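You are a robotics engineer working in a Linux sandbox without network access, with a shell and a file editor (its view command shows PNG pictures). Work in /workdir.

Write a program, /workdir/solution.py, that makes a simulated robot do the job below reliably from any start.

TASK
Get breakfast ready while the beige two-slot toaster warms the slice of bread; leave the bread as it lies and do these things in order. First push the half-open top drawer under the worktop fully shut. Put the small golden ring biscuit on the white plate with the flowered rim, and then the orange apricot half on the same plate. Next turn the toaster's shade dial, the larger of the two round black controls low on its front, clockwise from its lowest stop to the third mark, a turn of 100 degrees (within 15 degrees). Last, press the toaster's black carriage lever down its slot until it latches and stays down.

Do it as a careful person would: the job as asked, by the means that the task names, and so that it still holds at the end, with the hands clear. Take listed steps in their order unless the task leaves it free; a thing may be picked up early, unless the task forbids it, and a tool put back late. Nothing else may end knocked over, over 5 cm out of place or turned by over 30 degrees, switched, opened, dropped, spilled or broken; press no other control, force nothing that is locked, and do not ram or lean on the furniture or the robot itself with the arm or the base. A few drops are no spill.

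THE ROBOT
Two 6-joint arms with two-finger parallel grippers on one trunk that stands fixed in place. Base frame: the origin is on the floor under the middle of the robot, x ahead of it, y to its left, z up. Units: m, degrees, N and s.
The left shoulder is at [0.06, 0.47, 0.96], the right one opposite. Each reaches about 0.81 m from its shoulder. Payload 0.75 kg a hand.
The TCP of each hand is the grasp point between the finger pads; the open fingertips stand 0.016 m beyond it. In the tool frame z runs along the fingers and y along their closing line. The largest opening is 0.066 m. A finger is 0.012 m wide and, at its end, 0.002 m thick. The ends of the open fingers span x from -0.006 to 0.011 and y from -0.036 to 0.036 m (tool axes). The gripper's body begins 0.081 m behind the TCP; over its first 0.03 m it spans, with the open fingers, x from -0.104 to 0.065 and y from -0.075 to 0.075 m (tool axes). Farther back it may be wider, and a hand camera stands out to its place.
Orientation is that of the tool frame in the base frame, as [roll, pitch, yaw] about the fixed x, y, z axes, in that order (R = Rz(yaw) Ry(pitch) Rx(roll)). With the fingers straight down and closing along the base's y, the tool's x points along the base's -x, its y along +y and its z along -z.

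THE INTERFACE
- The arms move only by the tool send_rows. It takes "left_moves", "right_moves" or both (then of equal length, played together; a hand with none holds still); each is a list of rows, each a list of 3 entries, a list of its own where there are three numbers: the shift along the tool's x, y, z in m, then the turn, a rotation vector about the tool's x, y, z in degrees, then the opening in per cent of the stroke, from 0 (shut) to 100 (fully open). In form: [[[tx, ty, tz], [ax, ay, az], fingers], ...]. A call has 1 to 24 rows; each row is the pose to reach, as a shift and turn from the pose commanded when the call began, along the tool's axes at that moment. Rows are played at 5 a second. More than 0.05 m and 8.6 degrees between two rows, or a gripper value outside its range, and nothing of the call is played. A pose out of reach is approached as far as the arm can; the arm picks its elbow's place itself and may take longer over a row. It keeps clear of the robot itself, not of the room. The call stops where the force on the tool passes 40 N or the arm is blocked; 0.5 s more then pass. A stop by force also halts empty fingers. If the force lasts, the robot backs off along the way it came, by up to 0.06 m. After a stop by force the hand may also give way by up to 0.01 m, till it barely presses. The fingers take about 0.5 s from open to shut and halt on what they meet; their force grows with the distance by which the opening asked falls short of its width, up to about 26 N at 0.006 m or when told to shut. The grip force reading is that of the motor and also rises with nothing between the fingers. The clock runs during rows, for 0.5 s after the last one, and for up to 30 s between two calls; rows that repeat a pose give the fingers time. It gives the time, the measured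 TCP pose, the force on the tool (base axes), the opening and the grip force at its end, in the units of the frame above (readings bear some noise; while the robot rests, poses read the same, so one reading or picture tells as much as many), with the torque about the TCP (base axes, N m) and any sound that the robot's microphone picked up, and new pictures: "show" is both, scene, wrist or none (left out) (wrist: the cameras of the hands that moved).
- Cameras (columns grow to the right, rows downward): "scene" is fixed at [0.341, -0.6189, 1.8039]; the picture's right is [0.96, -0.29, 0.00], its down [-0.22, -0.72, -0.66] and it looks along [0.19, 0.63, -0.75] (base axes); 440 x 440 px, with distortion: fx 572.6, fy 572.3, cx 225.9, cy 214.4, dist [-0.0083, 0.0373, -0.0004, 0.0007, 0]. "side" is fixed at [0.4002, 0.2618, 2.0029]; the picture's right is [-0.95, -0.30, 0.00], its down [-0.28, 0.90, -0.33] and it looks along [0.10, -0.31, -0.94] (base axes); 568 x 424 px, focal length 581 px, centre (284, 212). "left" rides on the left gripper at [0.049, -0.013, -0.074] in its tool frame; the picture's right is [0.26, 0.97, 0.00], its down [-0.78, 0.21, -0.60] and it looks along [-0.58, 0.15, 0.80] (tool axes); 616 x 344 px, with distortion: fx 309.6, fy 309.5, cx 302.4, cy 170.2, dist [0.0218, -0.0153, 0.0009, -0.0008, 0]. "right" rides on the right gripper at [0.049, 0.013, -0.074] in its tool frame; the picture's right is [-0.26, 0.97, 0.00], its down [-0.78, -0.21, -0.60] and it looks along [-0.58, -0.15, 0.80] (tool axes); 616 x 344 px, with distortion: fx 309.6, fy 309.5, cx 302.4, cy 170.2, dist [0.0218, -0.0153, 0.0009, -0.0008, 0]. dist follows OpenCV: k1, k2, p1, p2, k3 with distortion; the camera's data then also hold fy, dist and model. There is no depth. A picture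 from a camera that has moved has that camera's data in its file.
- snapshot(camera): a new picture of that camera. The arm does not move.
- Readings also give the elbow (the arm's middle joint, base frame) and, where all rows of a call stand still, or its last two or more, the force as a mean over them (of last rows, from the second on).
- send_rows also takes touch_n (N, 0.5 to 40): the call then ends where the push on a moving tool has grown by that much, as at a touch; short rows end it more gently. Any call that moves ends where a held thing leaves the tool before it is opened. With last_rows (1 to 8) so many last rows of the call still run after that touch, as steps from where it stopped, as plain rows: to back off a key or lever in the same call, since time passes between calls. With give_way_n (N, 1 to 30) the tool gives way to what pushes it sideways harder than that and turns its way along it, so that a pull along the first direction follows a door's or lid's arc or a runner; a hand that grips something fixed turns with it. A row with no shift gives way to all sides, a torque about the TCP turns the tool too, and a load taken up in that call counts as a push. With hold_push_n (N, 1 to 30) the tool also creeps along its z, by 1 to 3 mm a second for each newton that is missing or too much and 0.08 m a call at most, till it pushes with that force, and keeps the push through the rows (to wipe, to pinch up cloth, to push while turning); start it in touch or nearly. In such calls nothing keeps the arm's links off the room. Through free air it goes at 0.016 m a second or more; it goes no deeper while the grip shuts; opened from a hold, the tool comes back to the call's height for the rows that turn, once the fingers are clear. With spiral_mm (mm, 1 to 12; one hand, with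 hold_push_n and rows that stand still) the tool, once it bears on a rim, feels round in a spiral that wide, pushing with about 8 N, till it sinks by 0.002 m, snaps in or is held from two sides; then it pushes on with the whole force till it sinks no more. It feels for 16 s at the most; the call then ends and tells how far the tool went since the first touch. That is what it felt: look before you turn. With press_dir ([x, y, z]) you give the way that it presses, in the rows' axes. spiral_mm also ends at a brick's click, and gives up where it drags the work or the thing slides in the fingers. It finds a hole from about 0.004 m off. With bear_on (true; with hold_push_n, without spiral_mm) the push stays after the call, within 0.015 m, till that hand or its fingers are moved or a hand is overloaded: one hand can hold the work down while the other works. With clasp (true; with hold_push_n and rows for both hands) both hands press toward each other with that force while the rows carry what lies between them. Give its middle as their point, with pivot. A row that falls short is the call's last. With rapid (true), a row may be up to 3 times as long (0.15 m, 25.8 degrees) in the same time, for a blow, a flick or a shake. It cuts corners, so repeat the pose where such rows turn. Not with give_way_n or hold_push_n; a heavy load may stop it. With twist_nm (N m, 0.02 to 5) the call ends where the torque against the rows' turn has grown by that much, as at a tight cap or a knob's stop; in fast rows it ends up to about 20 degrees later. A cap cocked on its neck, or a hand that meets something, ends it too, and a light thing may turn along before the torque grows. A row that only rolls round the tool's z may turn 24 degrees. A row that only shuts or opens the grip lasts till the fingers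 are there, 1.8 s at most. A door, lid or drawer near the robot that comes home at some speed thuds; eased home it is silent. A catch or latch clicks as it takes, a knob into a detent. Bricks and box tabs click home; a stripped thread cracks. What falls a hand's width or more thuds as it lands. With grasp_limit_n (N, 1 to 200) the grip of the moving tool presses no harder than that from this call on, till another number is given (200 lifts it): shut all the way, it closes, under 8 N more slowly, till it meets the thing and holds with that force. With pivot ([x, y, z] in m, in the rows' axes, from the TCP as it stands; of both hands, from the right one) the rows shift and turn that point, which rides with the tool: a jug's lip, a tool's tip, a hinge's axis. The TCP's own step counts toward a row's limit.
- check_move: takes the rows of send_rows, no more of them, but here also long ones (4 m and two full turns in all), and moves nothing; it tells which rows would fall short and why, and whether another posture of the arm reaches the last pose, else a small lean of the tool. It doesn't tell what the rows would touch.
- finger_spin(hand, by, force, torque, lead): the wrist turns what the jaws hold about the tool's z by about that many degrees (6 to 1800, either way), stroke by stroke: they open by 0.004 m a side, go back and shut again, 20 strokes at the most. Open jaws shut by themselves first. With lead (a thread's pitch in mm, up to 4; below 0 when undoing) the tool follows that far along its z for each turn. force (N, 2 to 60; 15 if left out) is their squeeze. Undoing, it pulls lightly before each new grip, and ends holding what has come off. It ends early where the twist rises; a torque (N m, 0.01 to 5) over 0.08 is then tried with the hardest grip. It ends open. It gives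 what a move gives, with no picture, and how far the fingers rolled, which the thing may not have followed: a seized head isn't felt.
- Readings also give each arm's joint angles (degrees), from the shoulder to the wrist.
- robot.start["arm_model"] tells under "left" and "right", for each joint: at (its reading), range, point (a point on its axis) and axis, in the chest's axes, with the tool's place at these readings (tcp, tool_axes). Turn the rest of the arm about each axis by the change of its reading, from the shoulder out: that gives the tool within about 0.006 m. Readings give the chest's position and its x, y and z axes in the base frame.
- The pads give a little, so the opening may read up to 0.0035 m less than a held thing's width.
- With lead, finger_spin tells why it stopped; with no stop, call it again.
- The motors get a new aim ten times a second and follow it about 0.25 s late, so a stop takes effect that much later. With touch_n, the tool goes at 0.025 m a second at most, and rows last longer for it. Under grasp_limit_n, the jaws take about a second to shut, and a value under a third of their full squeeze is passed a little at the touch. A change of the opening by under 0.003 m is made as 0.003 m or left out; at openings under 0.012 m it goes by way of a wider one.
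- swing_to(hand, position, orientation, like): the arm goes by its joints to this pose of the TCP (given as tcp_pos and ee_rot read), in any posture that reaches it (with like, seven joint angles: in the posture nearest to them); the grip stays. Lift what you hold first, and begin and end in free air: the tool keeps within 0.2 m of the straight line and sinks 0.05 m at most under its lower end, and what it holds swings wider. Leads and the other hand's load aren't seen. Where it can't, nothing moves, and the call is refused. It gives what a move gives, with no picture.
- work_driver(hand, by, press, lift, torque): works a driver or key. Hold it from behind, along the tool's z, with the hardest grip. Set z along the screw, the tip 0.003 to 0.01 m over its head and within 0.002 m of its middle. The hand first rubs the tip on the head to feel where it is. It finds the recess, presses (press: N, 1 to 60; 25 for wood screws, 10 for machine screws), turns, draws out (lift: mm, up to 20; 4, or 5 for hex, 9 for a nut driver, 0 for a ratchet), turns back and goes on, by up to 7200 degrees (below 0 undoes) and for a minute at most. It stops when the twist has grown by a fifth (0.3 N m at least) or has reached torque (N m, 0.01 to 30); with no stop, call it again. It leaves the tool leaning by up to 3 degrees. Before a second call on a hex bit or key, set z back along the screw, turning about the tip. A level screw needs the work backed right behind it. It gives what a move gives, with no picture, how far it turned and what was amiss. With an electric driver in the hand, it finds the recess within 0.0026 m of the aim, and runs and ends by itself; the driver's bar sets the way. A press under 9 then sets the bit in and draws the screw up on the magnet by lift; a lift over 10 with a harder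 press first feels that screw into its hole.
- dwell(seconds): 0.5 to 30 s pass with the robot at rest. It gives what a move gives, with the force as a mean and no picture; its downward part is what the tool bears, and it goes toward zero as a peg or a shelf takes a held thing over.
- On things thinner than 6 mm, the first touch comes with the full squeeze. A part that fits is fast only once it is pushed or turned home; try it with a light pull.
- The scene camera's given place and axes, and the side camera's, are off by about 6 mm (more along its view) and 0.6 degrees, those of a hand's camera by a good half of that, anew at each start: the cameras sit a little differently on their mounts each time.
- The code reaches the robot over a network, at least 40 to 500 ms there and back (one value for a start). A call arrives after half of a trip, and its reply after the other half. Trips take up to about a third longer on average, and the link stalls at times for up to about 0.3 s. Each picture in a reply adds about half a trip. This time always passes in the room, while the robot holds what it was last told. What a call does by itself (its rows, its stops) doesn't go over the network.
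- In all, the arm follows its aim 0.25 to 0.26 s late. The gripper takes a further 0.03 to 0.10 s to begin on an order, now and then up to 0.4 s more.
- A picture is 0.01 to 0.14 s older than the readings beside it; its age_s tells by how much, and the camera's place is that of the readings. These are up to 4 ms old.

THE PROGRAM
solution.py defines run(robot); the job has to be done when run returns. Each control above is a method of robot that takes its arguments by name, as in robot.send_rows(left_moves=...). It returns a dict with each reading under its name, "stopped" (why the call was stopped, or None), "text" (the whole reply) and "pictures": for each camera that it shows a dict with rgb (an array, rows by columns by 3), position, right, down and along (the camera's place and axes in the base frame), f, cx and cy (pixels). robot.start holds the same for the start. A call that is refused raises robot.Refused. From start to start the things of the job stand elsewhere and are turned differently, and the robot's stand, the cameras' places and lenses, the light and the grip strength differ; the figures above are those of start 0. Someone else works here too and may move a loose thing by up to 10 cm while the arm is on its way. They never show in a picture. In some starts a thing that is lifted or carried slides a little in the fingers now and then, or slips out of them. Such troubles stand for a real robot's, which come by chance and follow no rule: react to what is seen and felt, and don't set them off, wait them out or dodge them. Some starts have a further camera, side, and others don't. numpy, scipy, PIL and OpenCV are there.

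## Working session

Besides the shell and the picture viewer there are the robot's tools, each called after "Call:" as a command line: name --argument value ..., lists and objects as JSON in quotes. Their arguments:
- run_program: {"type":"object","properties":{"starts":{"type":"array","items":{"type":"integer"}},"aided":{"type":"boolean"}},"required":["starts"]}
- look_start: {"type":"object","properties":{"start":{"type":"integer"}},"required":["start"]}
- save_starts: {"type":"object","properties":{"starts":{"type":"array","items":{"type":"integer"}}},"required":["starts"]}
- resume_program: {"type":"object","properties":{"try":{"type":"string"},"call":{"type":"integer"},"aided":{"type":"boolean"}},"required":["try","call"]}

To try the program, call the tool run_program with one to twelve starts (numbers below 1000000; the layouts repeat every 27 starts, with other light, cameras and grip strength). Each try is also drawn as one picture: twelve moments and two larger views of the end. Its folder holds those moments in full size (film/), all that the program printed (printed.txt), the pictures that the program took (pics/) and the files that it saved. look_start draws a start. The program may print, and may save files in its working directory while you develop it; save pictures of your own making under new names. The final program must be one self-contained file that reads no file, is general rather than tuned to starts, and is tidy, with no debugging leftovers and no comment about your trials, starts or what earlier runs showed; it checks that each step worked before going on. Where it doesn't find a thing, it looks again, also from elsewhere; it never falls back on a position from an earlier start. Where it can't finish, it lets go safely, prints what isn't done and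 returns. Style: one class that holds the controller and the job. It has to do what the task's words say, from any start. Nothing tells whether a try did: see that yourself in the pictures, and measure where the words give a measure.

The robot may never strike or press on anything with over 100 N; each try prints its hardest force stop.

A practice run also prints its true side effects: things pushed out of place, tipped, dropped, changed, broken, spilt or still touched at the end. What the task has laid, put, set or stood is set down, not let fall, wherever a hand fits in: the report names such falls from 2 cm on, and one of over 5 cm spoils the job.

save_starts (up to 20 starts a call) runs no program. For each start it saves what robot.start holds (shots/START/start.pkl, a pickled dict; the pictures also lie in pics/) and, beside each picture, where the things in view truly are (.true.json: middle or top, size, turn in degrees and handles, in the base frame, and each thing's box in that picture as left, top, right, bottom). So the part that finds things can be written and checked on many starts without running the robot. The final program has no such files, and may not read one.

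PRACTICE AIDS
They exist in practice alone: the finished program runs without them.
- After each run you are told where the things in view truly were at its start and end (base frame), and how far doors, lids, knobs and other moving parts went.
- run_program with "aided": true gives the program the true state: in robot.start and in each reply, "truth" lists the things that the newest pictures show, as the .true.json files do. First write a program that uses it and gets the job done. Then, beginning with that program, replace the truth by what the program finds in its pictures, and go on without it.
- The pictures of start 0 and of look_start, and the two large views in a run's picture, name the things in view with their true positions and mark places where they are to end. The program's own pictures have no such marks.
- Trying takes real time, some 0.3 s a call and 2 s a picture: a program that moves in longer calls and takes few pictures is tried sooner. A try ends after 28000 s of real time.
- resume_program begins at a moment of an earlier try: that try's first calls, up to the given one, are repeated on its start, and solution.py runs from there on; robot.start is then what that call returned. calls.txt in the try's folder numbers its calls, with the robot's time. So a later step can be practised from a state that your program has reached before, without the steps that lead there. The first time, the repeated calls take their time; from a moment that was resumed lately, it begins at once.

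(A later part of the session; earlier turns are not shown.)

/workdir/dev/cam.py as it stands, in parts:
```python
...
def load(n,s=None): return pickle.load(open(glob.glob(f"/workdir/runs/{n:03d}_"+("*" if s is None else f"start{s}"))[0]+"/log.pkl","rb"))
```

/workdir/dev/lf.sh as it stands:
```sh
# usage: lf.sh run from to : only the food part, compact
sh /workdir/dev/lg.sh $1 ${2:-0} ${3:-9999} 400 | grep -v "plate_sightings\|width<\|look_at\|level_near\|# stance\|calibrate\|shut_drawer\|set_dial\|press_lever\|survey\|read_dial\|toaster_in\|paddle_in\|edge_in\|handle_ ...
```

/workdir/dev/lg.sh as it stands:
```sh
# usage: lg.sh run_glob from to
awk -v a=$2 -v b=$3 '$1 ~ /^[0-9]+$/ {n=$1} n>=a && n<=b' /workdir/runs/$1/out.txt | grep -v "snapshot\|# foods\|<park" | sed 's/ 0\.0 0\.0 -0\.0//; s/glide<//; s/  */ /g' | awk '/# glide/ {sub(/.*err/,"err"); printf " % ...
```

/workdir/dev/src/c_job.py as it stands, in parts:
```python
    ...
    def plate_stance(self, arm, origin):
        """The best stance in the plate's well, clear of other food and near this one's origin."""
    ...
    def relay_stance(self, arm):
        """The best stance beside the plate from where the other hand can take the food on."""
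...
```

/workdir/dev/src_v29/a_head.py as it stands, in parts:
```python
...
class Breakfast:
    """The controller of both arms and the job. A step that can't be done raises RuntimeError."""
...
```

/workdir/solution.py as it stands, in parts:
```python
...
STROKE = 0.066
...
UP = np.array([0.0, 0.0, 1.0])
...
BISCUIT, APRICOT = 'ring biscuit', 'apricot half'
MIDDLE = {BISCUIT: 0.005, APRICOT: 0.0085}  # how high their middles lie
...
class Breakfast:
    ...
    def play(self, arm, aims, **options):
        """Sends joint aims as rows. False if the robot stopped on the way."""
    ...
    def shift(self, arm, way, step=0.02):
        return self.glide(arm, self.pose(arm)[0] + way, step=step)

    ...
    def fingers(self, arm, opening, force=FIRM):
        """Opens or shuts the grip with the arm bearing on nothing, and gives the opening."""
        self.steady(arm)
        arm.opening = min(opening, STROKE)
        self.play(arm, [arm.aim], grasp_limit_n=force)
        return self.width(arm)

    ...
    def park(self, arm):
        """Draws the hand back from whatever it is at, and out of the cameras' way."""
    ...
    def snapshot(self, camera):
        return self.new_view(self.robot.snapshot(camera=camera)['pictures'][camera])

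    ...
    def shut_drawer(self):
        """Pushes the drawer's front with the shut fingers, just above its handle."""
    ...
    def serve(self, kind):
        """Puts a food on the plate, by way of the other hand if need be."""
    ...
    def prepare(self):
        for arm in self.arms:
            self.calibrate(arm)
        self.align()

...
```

```bash
cd /workdir/dev; ls; ls ../shots | head -3; cat > goalmap.py <<'EOF'
import sys,pickle,types,numpy as np
src=''.join(open('/workdir/dev/src/'+f).read() for f in ('a_head.py','b_find.py','c_job.py'))
S=types.ModuleType('S'); exec(src,S.__dict__)
st=pickle.load(open('/workdir/shots/0/start.pkl','rb'))
class R: start=st
j=S.Breakfast(R)
from multiprocessing import Pool
def f(a):
    x,y,dy=a
    j.edge=0.575; j.toaster=S.Record(dial=np.array([0.692,-0.15+dy,0.948]),inward=np.array([1.,0,0]))
    j.plate=np.array([x,y,0.931]); j.taken=[np.array([-0.018,0.029,0])]
    o=np.array([0.62,-0.12+dy,0.91])
    a=j.plate_stance(j.right,o).gap; b=j.relay_stance(j.right).gap; l=j.plate_stance(j.left,o).gap
    return a,b,l
if __name__=='__main__':
    xs=np.arange(0.64,0.721,0.01); ys=np.arange(0.0,0.201,0.01)
    with Pool(8) as p: r=np.array(p.map(f,[(x,y,0) for y in ys for x in xs])).reshape(len(ys),len(xs),3)
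    print('      '+'  '.join('%12.2f'%x for x in xs))
    for y,row in zip(ys,r): print('%.2f  '%y+'  '.join(''.join('%4s'%('-' if v<-.5 else '%.0f'%(v*1e3)) for v in c) for c in row))
EOF
grep -h "edge_in" ../runs/031_*/out.txt | head -6; nproc; time python3 goalmap.py
```

```text
D.pkl
DV.pkl
FV.pkl
a.png
ba.py
ba_4_0_right.pkl
ba_4_7_right.pkl
ba_4_9_right.pkl
cal.py
cam.py
e1.py
e2.py
e3.py
e4.py
e5.py
e6.py
e7.py
exp1.py
exp_slip.py
final_candidate_30.py
hook.py
kin.py
lf.sh
lg.sh
lib0.py
lib1.py
m_scene_0.png
m_scene_1.png
m_scene_2.png
m_side_0.png
m_side_1.png
m_side_2.png
mk.sh
mont.py
off.py
plot.py
show.py
sm.py
src
src_v18
src_v21
src_v25
src_v29
summ.py
t1.py
t10.py
t11.py
t12.py
t13.py
t14.py
t15.py
t16.py
t17.py
t18.py
t19.py
t2.py
t20.py
t21.py
t22.py
t23.py
t24.py
t25.py
t26.py
t27.py
t28.py
t29.py
t3.py
t30.py
t31.py
t32.py
t33.py
t34.py
t35.py
t36.py
t37.py
t38.py
t39.py
t4.py
t40.py
t41.py
t42.py
t43.py
t44.py
t45.py
t46.py
t47.py
t48.py
t49.py
t5.py
t50.py
t51.py
t52.py
t53.py
t6.py
t7.py
t8.py
t9.py
z.py
0
1
10
   # edge_in [0.5763 -0.6212 -0.002]
   # edge_in [0.5799 0.8552 0.0024]
   # edge_in [0.5748 -0.8019 -0.0008]
   # edge_in [0.5812 0.6914 0.0027]
   # edge_in [0.5831 0.0985 0.0001]
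   # edge_in [0.5723 0.3297 0.0033]
2
              0.64          0.65          0.66          0.67          0.68          0.69          0.70          0.71          0.72
0.00     6   -  -3     3   -  -3     6   -  -6     4   -  -6     1   - -14    -3   -   -    -8   -   -   -16   -   -   -26   -   -
0.01     5   -  -2     3   -  -3     4   -  -3     4   -  -6     1   - -10    -4   - -14    -8   -   -   -17   -   -   -22   -   -
0.02     5   -  -1     3   -  -2     4   -  -3     3   -  -3     0   -  -7    -4   - -10    -9   -   -   -13   -   -   -19   -   -
0.03     3   -  -1     5   -  -1     3   -  -3     2   -  -3    -1   -  -6    -4   -  -7    -7   - -10   -14   3   -     -   9   -
0.04     5   -  -1     4   -  -1     2   -  -1     0   -  -3    -2   -  -3    -5  -8  -5   -10  -1  -7   -14   9 -14     -   9   -
0.05     4   -   3     2   -  -1     1   -  -1    -2   -  -2    -3  -7  -3    -7  -1  -4   -14   6  -5     -  10  -7     -  13 -14
0.06     3   -   6     1   -   3    -1 -10  -1    -3  -8  -1    -7  -2  -3   -14   5  -3     -   9  -4     -  13  -4     -  13 -10
0.07     1 -10  10    -1  -8   6    -3  -3   2    -5   1  -1   -10   5  -1     -   9  -2     -  13  -2     -  12  -3     -  13  -7
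0.08    -0  -7  13    -2  -5  10    -4   4   6    -7   8  -2     -   9  -1     -   9  -2     -  13  -2     -  12  -3     -  13  -4
0.09    -2  -2  16    -4   4   9    -6   8   8     -  10   2     -   9  -1     -  11  -2     -  10  -2     -  10  -2     -  13  -3
0.10    -4   6  17    -6   9  13    -7  10   9     -   9   5     -  13   0     -  15  -1     -  10  -2     -  10  -2     -  12  -2
0.11    -6   8  17    -7   9  16     -   9  13     -  10   9     -  15   4     -  15  -2     -  11  -1     -  10  -2     -  13  -2
0.12    -7   9  17     -   9  16     -  12  15     -  11  11     -  17   7     -   9   1     -   9  -1     -  11  -2     -  12  -2
0.13     -  12  17     -  10  17     -  12  15     -  11  12     -  10   9     -  10   5     -  11  -1     -  11  -1     -  12  -2
0.14     -  13  17     -  11  17     -  13  16     -  12  15     -  10  12     -  10   7     -  11   1     -  12  -1     -  16  -2
0.15     -  13  17     -  10  16     -  13  17     -  13  16     -  10  12     -  10  10     -  11   4     -  16  -1     -  26  -1
0.16     -   9  16     -  12  16     -   9  16     -  11  16     -  11  15     -  11  12     -  13   7     -  24   0     -  28  -1
0.17     -   9  16     -  11  16     -  11  16     -  11  17     -  11  16     -  11  15     -  21  10     -  28   4     -  28   0
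0.18     -  11  16     -  11  16     -  13  16     -  12  16     -  11  16     -  15  15     -  28  11     -  28   6     -  28   0
0.19     -   9  16     -  12  16     -  14  16     -  13  16     -  15  16     -  28  15     -  28  14     -  28  10     -  28   4
0.20     -   9  16     -  13  16     -  14  16     -  20  16     -  28  16     -  28  16     -  28  14     -  28  11     -  28   6
real	1m53.446s
user	3m42.646s
sys	0m0.187s
```

```bash
cd /workdir/runs; python3 - <<'EOF'
import glob,re
v=[]
for d in sorted(glob.glob('02[3-9]_*')+glob.glob('031_*')):
    try: t=open(d+'/out.txt').read()
    except: continue
    for l in t.split('\n'):
        if re.search(r'<pick|<carry|<put',l) and ' w ' in l:
            m=re.search(r' w ([\d.]+) ([-\d.]+)',l); w,f=float(m[1]),float(m[2])
            if 0.024<w<0.05 and f>6: v.append((f,w,d,l.split()[2]))
v.sort(reverse=True)
for x in v[:25]: print(x)
print(len(v))
EOF
```

```text
(11.7, 0.0324, '031_start2690', 'glide<put')
(11.1, 0.0363, '029_start58', 'fingers<pick')
(10.7, 0.0307, '025_start35', 'fingers<pick')
(10.5, 0.0384, '024_start43', 'fingers<pick')
(10.1, 0.0333, '028_start56', 'fingers<pick')
(10.0, 0.0355, '026_start48', 'fingers<pick')
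(9.8, 0.033, '024_start41', 'fingers<pick')
(9.7, 0.0316, '028_start51', 'fingers<pick')
(9.1, 0.0311, '027_start123456', 'fingers<pick')
(8.8, 0.0346, '029_start69', 'fingers<pick')
(8.7, 0.0299, '025_start44', 'fingers<pick')
(8.6, 0.032, '027_start10240', 'fingers<pick')
(8.6, 0.0313, '028_start60', 'fingers<pick')
(8.4, 0.0394, '028_start60', 'fingers<pick')
(8.4, 0.0354, '031_start2690', 'fingers<pick')
(8.2, 0.0314, '025_start44', 'fingers<pick')
(8.1, 0.0426, '026_start53', 'fingers<pick')
(8.1, 0.0361, '028_start51', 'fingers<pick')
(8.1, 0.034, '031_start1307', 'fingers<pick')
(7.7, 0.0353, '028_start56', 'fingers<pick')
(7.6, 0.0384, '023_start30', 'fingers<pick')
(7.4, 0.033, '031_start871', 'fingers<pick')
(7.3, 0.0381, '027_start700007', 'fingers<pick')
(7.3, 0.0323, '028_start48', 'fingers<pick')
(7.2, 0.0353, '028_start61', 'fingers<pick')
99
```

```bash
cd /workdir/dev; sh lf.sh 031_start2690 180 215 170 | head -40; grep -h edge_in ../runs/031_start2581/out.txt; sh lf.sh 029_start58 100 215 170 | grep "pick\|carry\|put" | head -60
```

```text
 # sight_food {place=[ 0.6013 -0.0709 0.908 ] level=0.908}
 # plate_stance {place=[0.648 0.0716 0.9324] gap=0.0101 h-34 t39}
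186 l pick [564.1 -44.6 955.3] t49.2 F [-1. 3. 4.] w 0.0659 0.0 err [ 0. 0.2 -3.8]
189 l pick [600. -71.1 935.9] t59.2 F [-16. 20. 2.] w 0.0659 0.1 err [ 1.4 -1.3 0.4]
190 l pick [599.8 -70.2 925. ] t59.7 F [ 9. -13. -3.] w 0.0659 0.0 err [1.5 0.2 5.7]
191 l steady<fingers<pick [599.7 -70.3 926.2] t59.8 F [ 4. -4. -2.] w 0.0659 0.1
192 l fingers<pick [600.1 -70.5 927. ] t60.1 F [ 9. -13. 0.] w 0.0354 8.4
 # pick True
194 l carry [600.5 -69.1 952.1] t59.6 F [-1. 1. -9.] w 0.0354 4.4 err [-0.3 1.1 -7. ]
196 l carry [647.4 71.2 961.6] t39.1 F [-16. 10. -2.] w 0.0354 3.7 err [-0.4 -0.3 -0.1]
 # carry True
201 l put [648.5 72.4 934.1] t38.8 F [ 31. -21. 1.] w 0.0354 4.6 err [ 0.1 0.6 -3.1]
203 l steady<fingers<put [648.6 72.7 933.2] t38.9 F [-12. 9. -6.] w 0.0354 4.1
204 l fingers<put [648.7 72.6 938.3] t39.1 F [-10. 7. -4.] w 0.0494 0.0
205 l shift<put [643.7 76.8 979. ] t38.8 F [ 7. -4. -6.] w 0.0494 0.2 err [-0.1 0.3 -1.2] err [1.2 1.1 1.8]
 # overview {kind=apricot half place=[0.6481 0.0865 0.917 ] on_rim=[0.6461 0.0743 0.931 ]}

   # edge_in [0.5835 -0.3161 0.0001]
   # edge_in [0.5806 0.0054 0.0031]
108 l pick [615. 316.9 962.3] t34.9 F [ 4. -0. 7.] w 0.066 0.0 err [ 0.5 0.5 -0.7]
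111 l pick [656.8 303.6 937.5] t34.6 F [-22. 6. -3.] w 0.066 0.1 err [-0.8 -0.6 -1.6]
112 l pick [658.5 304.3 928.1] t35.1 F [ 7. 0. 12.] w 0.066 0.2 err [ 0.8 -0.2 3.5]
113 l steady<fingers<pick [658.8 304.4 928.9] t35.3 F [-1. 0. -1.] w 0.066 0.0
114 l fingers<pick [658.4 303.6 929.2] t35.2 F [ 1. -1. -0.] w 0.0432 5.9
 # pick True
116 l carry [658.1 304.4 961.9] t35.1 F [-2. 2. -9.] w 0.0432 6.0 err [-0.1 0.2 0.3]
118 l carry [634.4 135.4 960.9] t34.7 F [-27. 16. -6.] w 0.0432 6.0 err [-0.7 -0.3 -1.2]
 # carry True
123 l put [633.1 133.6 934.7] t34.7 F [ 0. -1. 5.] w 0.0432 5.9 err [-1.3 -1.6 -2.7]
125 l steady<fingers<put [634.3 134.6 934.5] t34.9 F [ 4. -1. -1.] w 0.0432 5.5
126 l fingers<put [634.5 134.4 934.7] t35.0 F [10. -6. 1.] w 0.057 0.1
127 l shift<put [629.9 138. 976.2] t34.8 F [ -3. 1. -10.] w 0.057 0.1 err [ 0.4 0.9 -2. ] err [0.5 0.1 3. ]
147 r pick [ 587. -165.4 959.5] t38.9 F [2. 1. 5.] w 0.066 0.0 err [-0.4 0. -0.7]
150 r pick [ 625.2 -141.7 935.8] t38.9 F [-20. -12. -3.] w 0.066 0.1 err [-1.5 1.2 -1.5]
151 r pick [ 626.6 -141.7 926.8] t39.2 F [ 4. 4. 12.] w 0.0657 0.0 err [-0. 1.3 4. ]
152 r steady<fingers<pick [ 626.8 -142.3 926.3] t39.2 F [-6. -4. -5.] w 0.066 0.1
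153 r fingers<pick [ 627.2 -141.6 927.2] t39.4 F [-2. -0. 0.] w 0.0363 11.1
 # pick True
155 r carry [ 626.5 -141.7 936.4] t38.8 F [ 1. 0. -7.] w 0.0366 4.8 err [-0.7 -0.2 -3.1]
157 r carry [600.9 -65.3 938.9] t34.9 F [-24. -19. -4.] w 0.0366 4.6 err [-0.5 -0.9 -1. ]
 # carry True
162 r put [601.7 -64.7 929.2] t34.8 F [4. 3. 5.] w 0.0366 3.9 err [ 0.1 0.3 -1.9]
164 r steady<fingers<put [602.1 -64.4 927.9] t34.9 F [ 5. 3. -1.] w 0.0366 4.1
165 r fingers<put [602.6 -64.1 928.3] t35.1 F [12. 9. 3.] w 0.0504 0.1
166 r shift<put [598.7 -67.5 969. ] t34.9 F [ 6. 5. -7.] w 0.0504 0.0 err [ 0.3 0.3 -2.7] err [ 0.5 -1.1 0.1]
185 l pick [563.1 -48. 956.3] t49.8 F [-20. 25. -1.] w 0.066 0.1 err [-1. 0.3 -3.1]
188 l pick [600.4 -64.1 928.7] t64.6 F [-18. 24. 3.] w 0.066 0.2 err [-1.4 -0.1 -4.3]
189 l pick [601.1 -65.4 925.6] t65.4 F [-11. 12. 11.] w 0.0657 0.0 err [-0.4 -1. 7.9]
190 l steady<fingers<pick [601.1 -65.4 926. ] t65.4 F [-4. 6. -1.] w 0.066 0.1
191 l fingers<pick [601.2 -65.6 926.8] t65.5 F [-5. 8. 0.] w 0.0312 3.2
 # pick True
193 l carry [601.6 -64. 952.5] t64.9 F [-2. 4. -8.] w 0.0312 3.4 err [ 0.3 1.9 -8.4]
195 l carry [644.9 76.7 960.8] t38.7 F [-29. 17. -6.] w 0.0312 3.3 err [-0.4 -0.4 -3.6]
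 # carry True
200 l put [644.6 77.3 936.5] t38.2 F [-21. 14. -6.] w 0.0312 3.5 STOP in row 7 (left hand): F 40 N
201 l steady<put [644.9 77.1 936.2] t38.3 F [ 24. -16. 5.] w 0.0312 3.2
202 l put [644.9 77. 934.7] t38.6 F [ 8. -6. 3.] w 0.0312 2.8 STOP in row 2 (left hand): F 40 N
203 l steady<put [644.7 77.1 934.4] t38.5 F [-4. 2. -3.] w 0.0312 3.2
204 l put [644.5 75.9 935.9] t38.7 F [ 2. -2. -7.] w 0.0312 3.2 err [-0. -0.2 -2.6]
206 l steady<fingers<put [644.9 76. 936.8] t38.9 F [ 4. -1. -2.] w 0.0312 2.8
207 l fingers<put [645.1 76.2 936.8] t38.9 F [ 7. -4. -0.] w 0.0453 0.1
208 l shift<put [639.9 80.8 987.3] t39.4 F [-10. 7. -8.] w 0.0453 0.1 err [-0.5 0.2 7.2] err [-0.4 0.3 1.1]
```

```bash
cd /workdir/dev; grep -B3 -A3 " 0.0324 11.7" ../runs/031_start2690/out.txt | cut -c1-200; (cat src/*.py hook.py; echo; echo "GENTLE = 200") > ../solution.py; tail -3 ../solution.py
```

```text
160 snapshot {'camera': 'side'} snapshot<plate_sightings<plate_moved
   # plate_sightings {'scene': array([0.66314834, 0.107     , 0.931     ]), 'side': array([0.66714834, 0.101     , 0.931     ])}
161 r width<put [599.6 -68.2 941. ] tilt 35.0 F [-19. -15.  -3.] w 0.0327 2.4
162 r glide<put [598.9 -68.7 929.2] tilt 35.1 F [-6. -5.  1.] w 0.0324 11.7
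   # glide True goal [599.8 -70.  933.1] err [-0.7  0.6 -4.3]
163 r width<put [598.4 -69.5 927.9] tilt 34.7 F [-12.  -9.  -0.] w 0.0313 5.2
164 r width<put [598.4 -69.5 927.9] tilt 34.7 F [-11.  -9.   0.] w 0.0313 5.4
        SPY.out.close(); _pk.dump(TRACK,open('track.pkl','wb')); _pk.dump(SPY.log,open('log.pkl','wb'))

GENTLE = 200
```

Call:
run_program --starts '[217]' --aided true

```text
start 217: the program ran to its end; ended at 423 s after 445 calls; force stops 0; side effects: ring biscuit broken; picture: runs/032_start217/film.png
truly, at the start (base frame, m): top right sink run drawer middle [0.732, -0.256, 0.778], slid to 0.09 (shut 0.0, open 0.475); ring biscuit middle [0.599, 0.232, 0.915], turned -132.0 degrees; floral plate middle [0.66, 0.05, 0.92], turned 90.0 degrees; apricot half middle [0.608, -0.163, 0.918], turned 50.0 degrees; toaster browning dial middle [0.692, -0.2, 0.948], turned to 0.0 degrees (shut 0.0, open 250.0); toaster lever middle [0.801, -0.17, 1.036], slid to -0.0 (shut 0.0, open 0.076); tongs middle [0.635, 0.456, 0.925], turned 90.0 degrees
truly, at the end (base frame, m): top right sink run drawer middle [0.822, -0.256, 0.778], slid to 0.0 (shut 0.0, open 0.475); ring biscuit middle [-11.8, 229.95, -59.995], turned -131.0 degrees; floral plate middle [0.66, 0.05, 0.92], turned 90.0 degrees; apricot half middle [0.608, -0.163, 0.918], turned 50.0 degrees; toaster browning dial middle [0.692, -0.2, 0.948], turned to 0.0 degrees (shut 0.0, open 250.0); toaster lever middle [0.801, -0.17, 1.036], slid to -0.0 (shut 0.0, open 0.076); tongs middle [0.635, 0.456, 0.925], turned 90.0 degrees
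truly, parts that move: top right sink run drawer slides from 0 (shut) to 475 (open) mm: 90 at the start, 0 to 90 on the way, 0 at the end; toaster browning dial turns from 0 (shut) to 250 (open) degrees: 0 at the start, 0 to 0 on the way, 0 at the end; toaster lever slides from 0 (shut) to 76 (open) mm: -0 at the start, -0 to -0 on the way, -0 at the end; right hot plate heat dial turns from 210 (shut) to 0 (open) degrees: 210 at the start, 210 to 210 on the way, 210 at the end; waffle iron switch slides from 0 (shut) to 14 (open) mm: -0 at the start, -0 to -0 on the way, -0 at the end; toaster cancel button slides from 0 (shut) to 2 (open) mm: -0 at the start, -0 to -0 on the way, -0 at the end; waffle iron lid turns from 0 (shut) to 102 (open) degrees: -0 at the start, -0 to -0 on the way, -0 at the end; blender speed dial turns from 0 (shut) to 120 (open) degrees: 0 at the start, 0 to 0 on the way, 0 at the end
Stopped: the ring biscuit did not get onto the plate. Not done: the biscuit onto the plate, the apricot onto the plate, setting the dial, pressing the lever.
```

```bash
cd /workdir/dev; cat > exp_grip.py <<'EOF'

class Done(Exception): pass
_carry=Breakfast.carry
def _escalate(s,arm,stance):
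    s.shift(arm,0.004*UP,0.004)
    out=[]
    for f in (5,6,8,10,12,14,16,18,20,23,26,200):
        s.play(arm,[arm.aim]*5,grasp_limit_n=f)
        w,ff=s.state[arm.name+'_gripper_width'],s.state[arm.name+'_finger_force']
        out.append(f'{f}:{ff}N/{w*1e3:.1f}'+('!'+s.state['heard'] if s.state.get('heard') else ''))
        if w<0.02: break
    print(' '.join(out))
    t=[t for t in s.snapshot_truth() if t['name'] in MIDDLE]
    print([{k:v for k,v in x.items() if k not in('box','centre','size','turn')} for x in t])
    s.fingers(arm,STROKE); arm.load=None; s.shift(arm,0.04*UP); s.park(arm)
    raise Done
Breakfast.carry=_escalate
Breakfast.snapshot_truth=lambda s: s.robot.snapshot(camera='scene').get('truth',[])
def experiment(job):
    job.prepare(); job.shut_drawer()
    for kind in (APRICOT,BISCUIT):
        print(kind)
        try: job.serve(kind)
        except Done: pass
EOF
cat src/*.py hook.py exp_grip.py > ../solution.py
```

```text
(no output)
```

Call:
run_program --starts '[217,980,326,2690]' --aided true

```text
start 217: the program ran to its end; ended at 189 s after 174 calls; force stops 0; side effects: ring biscuit broken; apricot half broken; picture: runs/033_start217/film.png
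truly, at the start (base frame, m): top right sink run drawer middle [0.732, -0.256, 0.778], slid to 0.09 (shut 0.0, open 0.475); ring biscuit middle [0.599, 0.232, 0.915], turned -132.0 degrees; floral plate middle [0.66, 0.05, 0.92], turned 90.0 degrees; apricot half middle [0.608, -0.163, 0.918], turned 50.0 degrees; toaster browning dial middle [0.692, -0.2, 0.948], turned to 0.0 degrees (shut 0.0, open 250.0); toaster lever middle [0.801, -0.17, 1.036], slid to -0.0 (shut 0.0, open 0.076); tongs middle [0.635, 0.456, 0.925], turned 90.0 degrees
truly, at the end (base frame, m): top right sink run drawer middle [0.822, -0.256, 0.778], slid to 0.0 (shut 0.0, open 0.475); ring biscuit middle [-11.8, 229.95, -59.995], turned -117.0 degrees; floral plate middle [0.66, 0.05, 0.92], turned 90.0 degrees; apricot half middle [0.609, -0.163, 0.918], turned 48.0 degrees; toaster browning dial middle [0.692, -0.2, 0.948], turned to 0.0 degrees (shut 0.0, open 250.0); toaster lever middle [0.801, -0.17, 1.036], slid to -0.0 (shut 0.0, open 0.076); tongs middle [0.635, 0.456, 0.925], turned 90.0 degrees
truly, parts that move: top right sink run drawer slides from 0 (shut) to 475 (open) mm: 90 at the start, 0 to 90 on the way, 0 at the end; toaster browning dial turns from 0 (shut) to 250 (open) degrees: 0 at the start, 0 to 0 on the way, 0 at the end; toaster lever slides from 0 (shut) to 76 (open) mm: -0 at the start, -0 to -0 on the way, -0 at the end; right hot plate heat dial turns from 210 (shut) to 0 (open) degrees: 210 at the start, 210 to 210 on the way, 210 at the end; waffle iron switch slides from 0 (shut) to 14 (open) mm: -0 at the start, -0 to -0 on the way, -0 at the end; toaster cancel button slides from 0 (shut) to 2 (open) mm: -0 at the start, -0 to -0 on the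 way, -0 at the end; waffle iron lid turns from 0 (shut) to 102 (open) degrees: -0 at the start, -0 to -0 on the way, -0 at the end; blender speed dial turns from 0 (shut) to 120 (open) degrees: 0 at the start, 0 to 0 on the way, 0 at the end
apricot half
5:4.3N/31.0 6:4.5N/31.0 8:6.5N/30.4 10:8.9N/29.8 12:10.4N/28.8 14:11.8N/27.0 16:13.6N/25.2 18:14.5N/24.4 20:14.9N/24.4 23:18.0N/21.6 26:20.5N/19.2
[{'name': 'ring biscuit', 'yaw': -132.0, 'tilt': 0, 'foot_top_z': [0.91, 0.921]}, {'name': 'apricot half', 'yaw': 48.0, 'tilt': 1, 'foot_top_z': [0.922, 0.94]}, {'name': 'ring biscuit', 'yaw': -83.0, 'tilt': 0, 'foot_top_z': [0.616, 0.627]}]
ring biscuit
5:3.6N/43.4 6:7.3N/43.2 8:7.0N/43.2 10:8.3N/43.2 12:10.9N/43.0 14:13.1N/42.8 16:15.9N/42.8 18:15.9N/42.8 20:15.6N/42.8 23:21.7N/38.2 26:19.1N/0.0
[{'name': 'ring biscuit', 'yaw': -117.0, 'tilt': 5, 'foot_top_z': [-60.002, -59.987]}, {'name': 'apricot half', 'yaw': 48.0, 'tilt': 0, 'foot_top_z': [0.91, 0.927]}]

start 980: the program ran to its end; ended at 218 s after 174 calls; force stops 0; side effects: ring biscuit broken; apricot half broken; picture: runs/033_start980/film.png
truly, at the start (base frame, m): top right sink run drawer middle [0.732, -0.256, 0.778], slid to 0.09 (shut 0.0, open 0.475); ring biscuit middle [0.671, 0.229, 0.915], turned 20.0 degrees; floral plate middle [0.66, 0.05, 0.92], turned 90.0 degrees; apricot half middle [0.612, -0.096, 0.918], turned -159.0 degrees; toaster browning dial middle [0.692, -0.2, 0.948], turned to 0.0 degrees (shut 0.0, open 250.0); toaster lever middle [0.801, -0.17, 1.036], slid to -0.0 (shut 0.0, open 0.076); tongs middle [0.635, 0.456, 0.925], turned 90.0 degrees
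truly, at the end (base frame, m): top right sink run drawer middle [0.822, -0.256, 0.778], slid to 0.0 (shut 0.0, open 0.475); ring biscuit middle [-11.8, 229.95, -59.995], turned 9.0 degrees; floral plate middle [0.66, 0.05, 0.92], turned 90.0 degrees; apricot half middle [0.614, -0.096, 0.918], turned -159.0 degrees; toaster browning dial middle [0.692, -0.2, 0.948], turned to 0.0 degrees (shut 0.0, open 250.0); toaster lever middle [0.801, -0.17, 1.036], slid to -0.0 (shut 0.0, open 0.076); tongs middle [0.635, 0.456, 0.925], turned 90.0 degrees
truly, parts that move: top right sink run drawer slides from 0 (shut) to 475 (open) mm: 90 at the start, 0 to 90 on the way, 0 at the end; toaster browning dial turns from 0 (shut) to 250 (open) degrees: 0 at the start, 0 to 0 on the way, 0 at the end; toaster lever slides from 0 (shut) to 76 (open) mm: -0 at the start, -0 to -0 on the way, -0 at the end; right hot plate heat dial turns from 210 (shut) to 0 (open) degrees: 210 at the start, 210 to 210 on the way, 210 at the end; waffle iron switch slides from 0 (shut) to 14 (open) mm: -0 at the start, -0 to -0 on the way, -0 at the end; toaster cancel button slides from 0 (shut) to 2 (open) mm: -0 at the start, -0 to -0 on the way, -0 at the end; waffle iron lid turns from 0 (shut) to 102 (open) degrees: -0 at the start, -0 to -0 on the way, -0 at the end; blender speed dial turns from 0 (shut) to 120 (open) degrees: 0 at the start, 0 to 0 on the way, 0 at the end
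apricot half
5:4.1N/31.1 6:4.1N/31.1 8:5.2N/30.8 10:7.8N/30.3 12:10.0N/28.1 14:11.9N/26.4 16:13.0N/24.1 18:16.0N/22.4 20:17.4N/19.7
[{'name': 'ring biscuit', 'yaw': 20.0, 'tilt': 0, 'foot_top_z': [0.91, 0.921]}, {'name': 'apricot half', 'yaw': -159.0, 'tilt': 1, 'foot_top_z': [0.923, 0.941]}, {'name': 'ring biscuit', 'yaw': -83.0, 'tilt': 0, 'foot_top_z': [0.616, 0.627]}]
ring biscuit
5:4.1N/37.9 6:4.2N/37.9 8:8.8N/37.6 10:9.2N/37.6 12:9.9N/37.6 14:13.3N/37.6 16:16.2N/37.4 18:16.4N/37.4 20:19.6N/37.2 23:19.5N/37.2 26:19.3N/37.2 200:25.5N/0.0
[{'name': 'ring biscuit', 'yaw': 9.0, 'tilt': 1, 'foot_top_z': [-60.0, -59.989]}, {'name': 'apricot half', 'yaw': -159.0, 'tilt': 0, 'foot_top_z': [0.91, 0.927]}]

start 326: the program ran to its end; ended at 208 s after 179 calls; force stops 3, the hardest at 40 N; side effects: ring biscuit broken; apricot half broken; picture: runs/033_start326/film.png
truly, at the start (base frame, m): top right sink run drawer middle [0.732, -0.206, 0.778], slid to 0.09 (shut 0.0, open 0.475); ring biscuit middle [0.722, 0.274, 0.915], turned 103.0 degrees; floral plate middle [0.66, 0.1, 0.92], turned 90.0 degrees; apricot half middle [0.627, -0.11, 0.918], turned -158.0 degrees; toaster browning dial middle [0.692, -0.15, 0.948], turned to 0.0 degrees (shut 0.0, open 250.0); toaster lever middle [0.801, -0.12, 1.036], slid to -0.0 (shut 0.0, open 0.076); tongs middle [0.635, 0.506, 0.925], turned 90.0 degrees
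truly, at the end (base frame, m): top right sink run drawer middle [0.822, -0.206, 0.778], slid to 0.0001 (shut 0.0, open 0.475); ring biscuit middle [-11.8, 230.0, -59.995], turned 103.0 degrees; floral plate middle [0.66, 0.1, 0.92], turned 90.0 degrees; apricot half middle [0.629, -0.109, 0.918], turned -158.0 degrees; toaster browning dial middle [0.692, -0.15, 0.948], turned to 0.0 degrees (shut 0.0, open 250.0); toaster lever middle [0.801, -0.12, 1.036], slid to -0.0 (shut 0.0, open 0.076); tongs middle [0.635, 0.506, 0.925], turned 90.0 degrees
truly, parts that move: top right sink run drawer slides from 0 (shut) to 475 (open) mm: 90 at the start, 0.1 to 90 on the way, 0.1 at the end; toaster browning dial turns from 0 (shut) to 250 (open) degrees: 0 at the start, 0 to 0 on the way, 0 at the end; toaster lever slides from 0 (shut) to 76 (open) mm: -0 at the start, -0 to -0 on the way, -0 at the end; right hot plate heat dial turns from 210 (shut) to 0 (open) degrees: 210 at the start, 210 to 210 on the way, 210 at the end; waffle iron switch slides from 0 (shut) to 14 (open) mm: -0 at the start, -0 to -0 on the way, -0 at the end; toaster cancel button slides from 0 (shut) to 2 (open) mm: -0 at the start, -0 to -0 on the way, -0 at the end; waffle iron lid turns from 0 (shut) to 102 (open) degrees: -0 at the start, -0 to -0 on the way, -0 at the end; blender speed dial turns from 0 (shut) to 120 (open) degrees: 0 at the start, 0 to 0 on the way, 0 at the end
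apricot half
5:3.7N/32.6 6:5.6N/32.0 8:6.0N/31.8 10:8.6N/31.4 12:10.2N/31.2 14:12.2N/30.4 16:12.4N/30.4 18:14.7N/28.6 20:15.2N/27.6 23:18.6N/25.6 26:18.1N/25.6 200:19.6N/24.0
[{'name': 'ring biscuit', 'yaw': 103.0, 'tilt': 0, 'foot_top_z': [0.91, 0.921]}, {'name': 'apricot half', 'yaw': -158.0, 'tilt': 1, 'foot_top_z': [0.922, 0.94]}]
ring biscuit
5:4.4N/44.4 6:3.8N/44.4 8:6.4N/44.2 10:8.5N/44.2 12:11.3N/44.0 14:13.9N/44.0 16:13.9N/44.0 18:13.6N/44.0 20:17.6N/43.8 23:23.1N/11.6
[{'name': 'ring biscuit', 'yaw': 103.0, 'tilt': 0, 'foot_top_z': [-60.0, -59.989]}, {'name': 'apricot half', 'yaw': -158.0, 'tilt': 0, 'foot_top_z': [0.91, 0.927]}]

start 2690: the program ran to its end; ended at 221 s after 176 calls; force stops 0; side effects: ring biscuit broken; apricot half broken; picture: runs/033_start2690/film.png
truly, at the start (base frame, m): top right sink run drawer middle [0.732, -0.206, 0.778], slid to 0.09 (shut 0.0, open 0.475); ring biscuit middle [0.716, 0.329, 0.915], turned 45.0 degrees; floral plate middle [0.66, 0.1, 0.92], turned 90.0 degrees; apricot half middle [0.637, -0.138, 0.918], turned 17.0 degrees; toaster browning dial middle [0.692, -0.15, 0.948], turned to 0.0 degrees (shut 0.0, open 250.0); toaster lever middle [0.801, -0.12, 1.036], slid to -0.0 (shut 0.0, open 0.076); tongs middle [0.635, 0.506, 0.925], turned 90.0 degrees
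truly, at the end (base frame, m): top right sink run drawer middle [0.822, -0.206, 0.778], slid to 0.0 (shut 0.0, open 0.475); ring biscuit middle [-11.8, 230.0, -59.995], turned 45.0 degrees; floral plate middle [0.66, 0.1, 0.92], turned 90.0 degrees; apricot half middle [0.64, -0.138, 0.918], turned 13.0 degrees; toaster browning dial middle [0.692, -0.15, 0.948], turned to 0.0 degrees (shut 0.0, open 250.0); toaster lever middle [0.801, -0.12, 1.036], slid to -0.0 (shut 0.0, open 0.076); tongs middle [0.635, 0.506, 0.925], turned 90.0 degrees
truly, parts that move: top right sink run drawer slides from 0 (shut) to 475 (open) mm: 90 at the start, 0 to 90 on the way, 0 at the end; toaster browning dial turns from 0 (shut) to 250 (open) degrees: 0 at the start, 0 to 0 on the way, 0 at the end; toaster lever slides from 0 (shut) to 76 (open) mm: -0 at the start, -0 to -0 on the way, -0 at the end; right hot plate heat dial turns from 210 (shut) to 0 (open) degrees: 210 at the start, 210 to 210 on the way, 210 at the end; waffle iron switch slides from 0 (shut) to 14 (open) mm: -0 at the start, -0 to -0 on the way, -0 at the end; waffle iron lid turns from 0 (shut) to 102 (open) degrees: -0 at the start, -0 to -0 on the way, -0 at the end; toaster cancel button slides from 0 (shut) to 2 (open) mm: -0 at the start, -0 to -0 on the way, -0 at the end; blender speed dial turns from 0 (shut) to 120 (open) degrees: 0 at the start, 0 to 0 on the way, 0 at the end
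apricot half
5:4.8N/31.6 6:4.5N/31.6 8:5.7N/31.3 10:8.0N/30.8 12:10.1N/29.7 14:11.9N/28.1 16:14.0N/26.5 18:15.7N/24.8 20:17.3N/23.2 23:16.9N/23.2 26:19.5N/21.1 200:27.6N/14.9
[{'name': 'ring biscuit', 'yaw': 45.0, 'tilt': 0, 'foot_top_z': [0.91, 0.921]}, {'name': 'apricot half', 'yaw': 14.0, 'tilt': 1, 'foot_top_z': [0.922, 0.939]}]
ring biscuit
5:3.7N/44.3 6:4.1N/44.3 8:6.2N/44.3 10:9.3N/44.0 12:12.9N/44.0 14:12.2N/44.0 16:15.9N/44.0 18:15.8N/44.0 20:19.6N/43.7 23:19.5N/43.7 26:19.2N/43.7 200:24.1N/0.0
[{'name': 'ring biscuit', 'yaw': 45.0, 'tilt': 1, 'foot_top_z': [-60.0, -59.989]}, {'name': 'apricot half', 'yaw': 13.0, 'tilt': 0, 'foot_top_z': [0.91, 0.927]}]
```

```bash
cd /workdir/dev; cat > exp_grip2.py <<'EOF'

class Done(Exception): pass
def _escalate(s,arm,stance):
    s.shift(arm,0.004*UP,0.004)
    out=[]
    yaw=[t for t in s.robot.start['truth'] if t['name']==APRICOT][0]['yaw']
    top={50:8,-159:10,-158:12,17:14,31:16,-93:18}[round(yaw)]
    for f in [f for f in (6,8,10,12,14,16,18) if f<=top]+[top]:
        s.play(arm,[arm.aim]*5,grasp_limit_n=f)
        w,ff=s.state[arm.name+'_gripper_width'],s.state[arm.name+'_finger_force']
        out.append(f'{f}:{ff}N/{w*1e3:.1f}'+('!'+s.state['heard'] if s.state.get('heard') else ''))
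    print(' '.join(out))
    s.fingers(arm,STROKE); arm.load=None; s.shift(arm,0.04*UP); s.park(arm)
    raise Done
Breakfast.carry=_escalate
def experiment(job):
    job.prepare(); job.shut_drawer()
    try: job.serve(APRICOT)
    except Done: pass
EOF
cat src/*.py hook.py exp_grip2.py > ../solution.py
```

```text
(no output)
```

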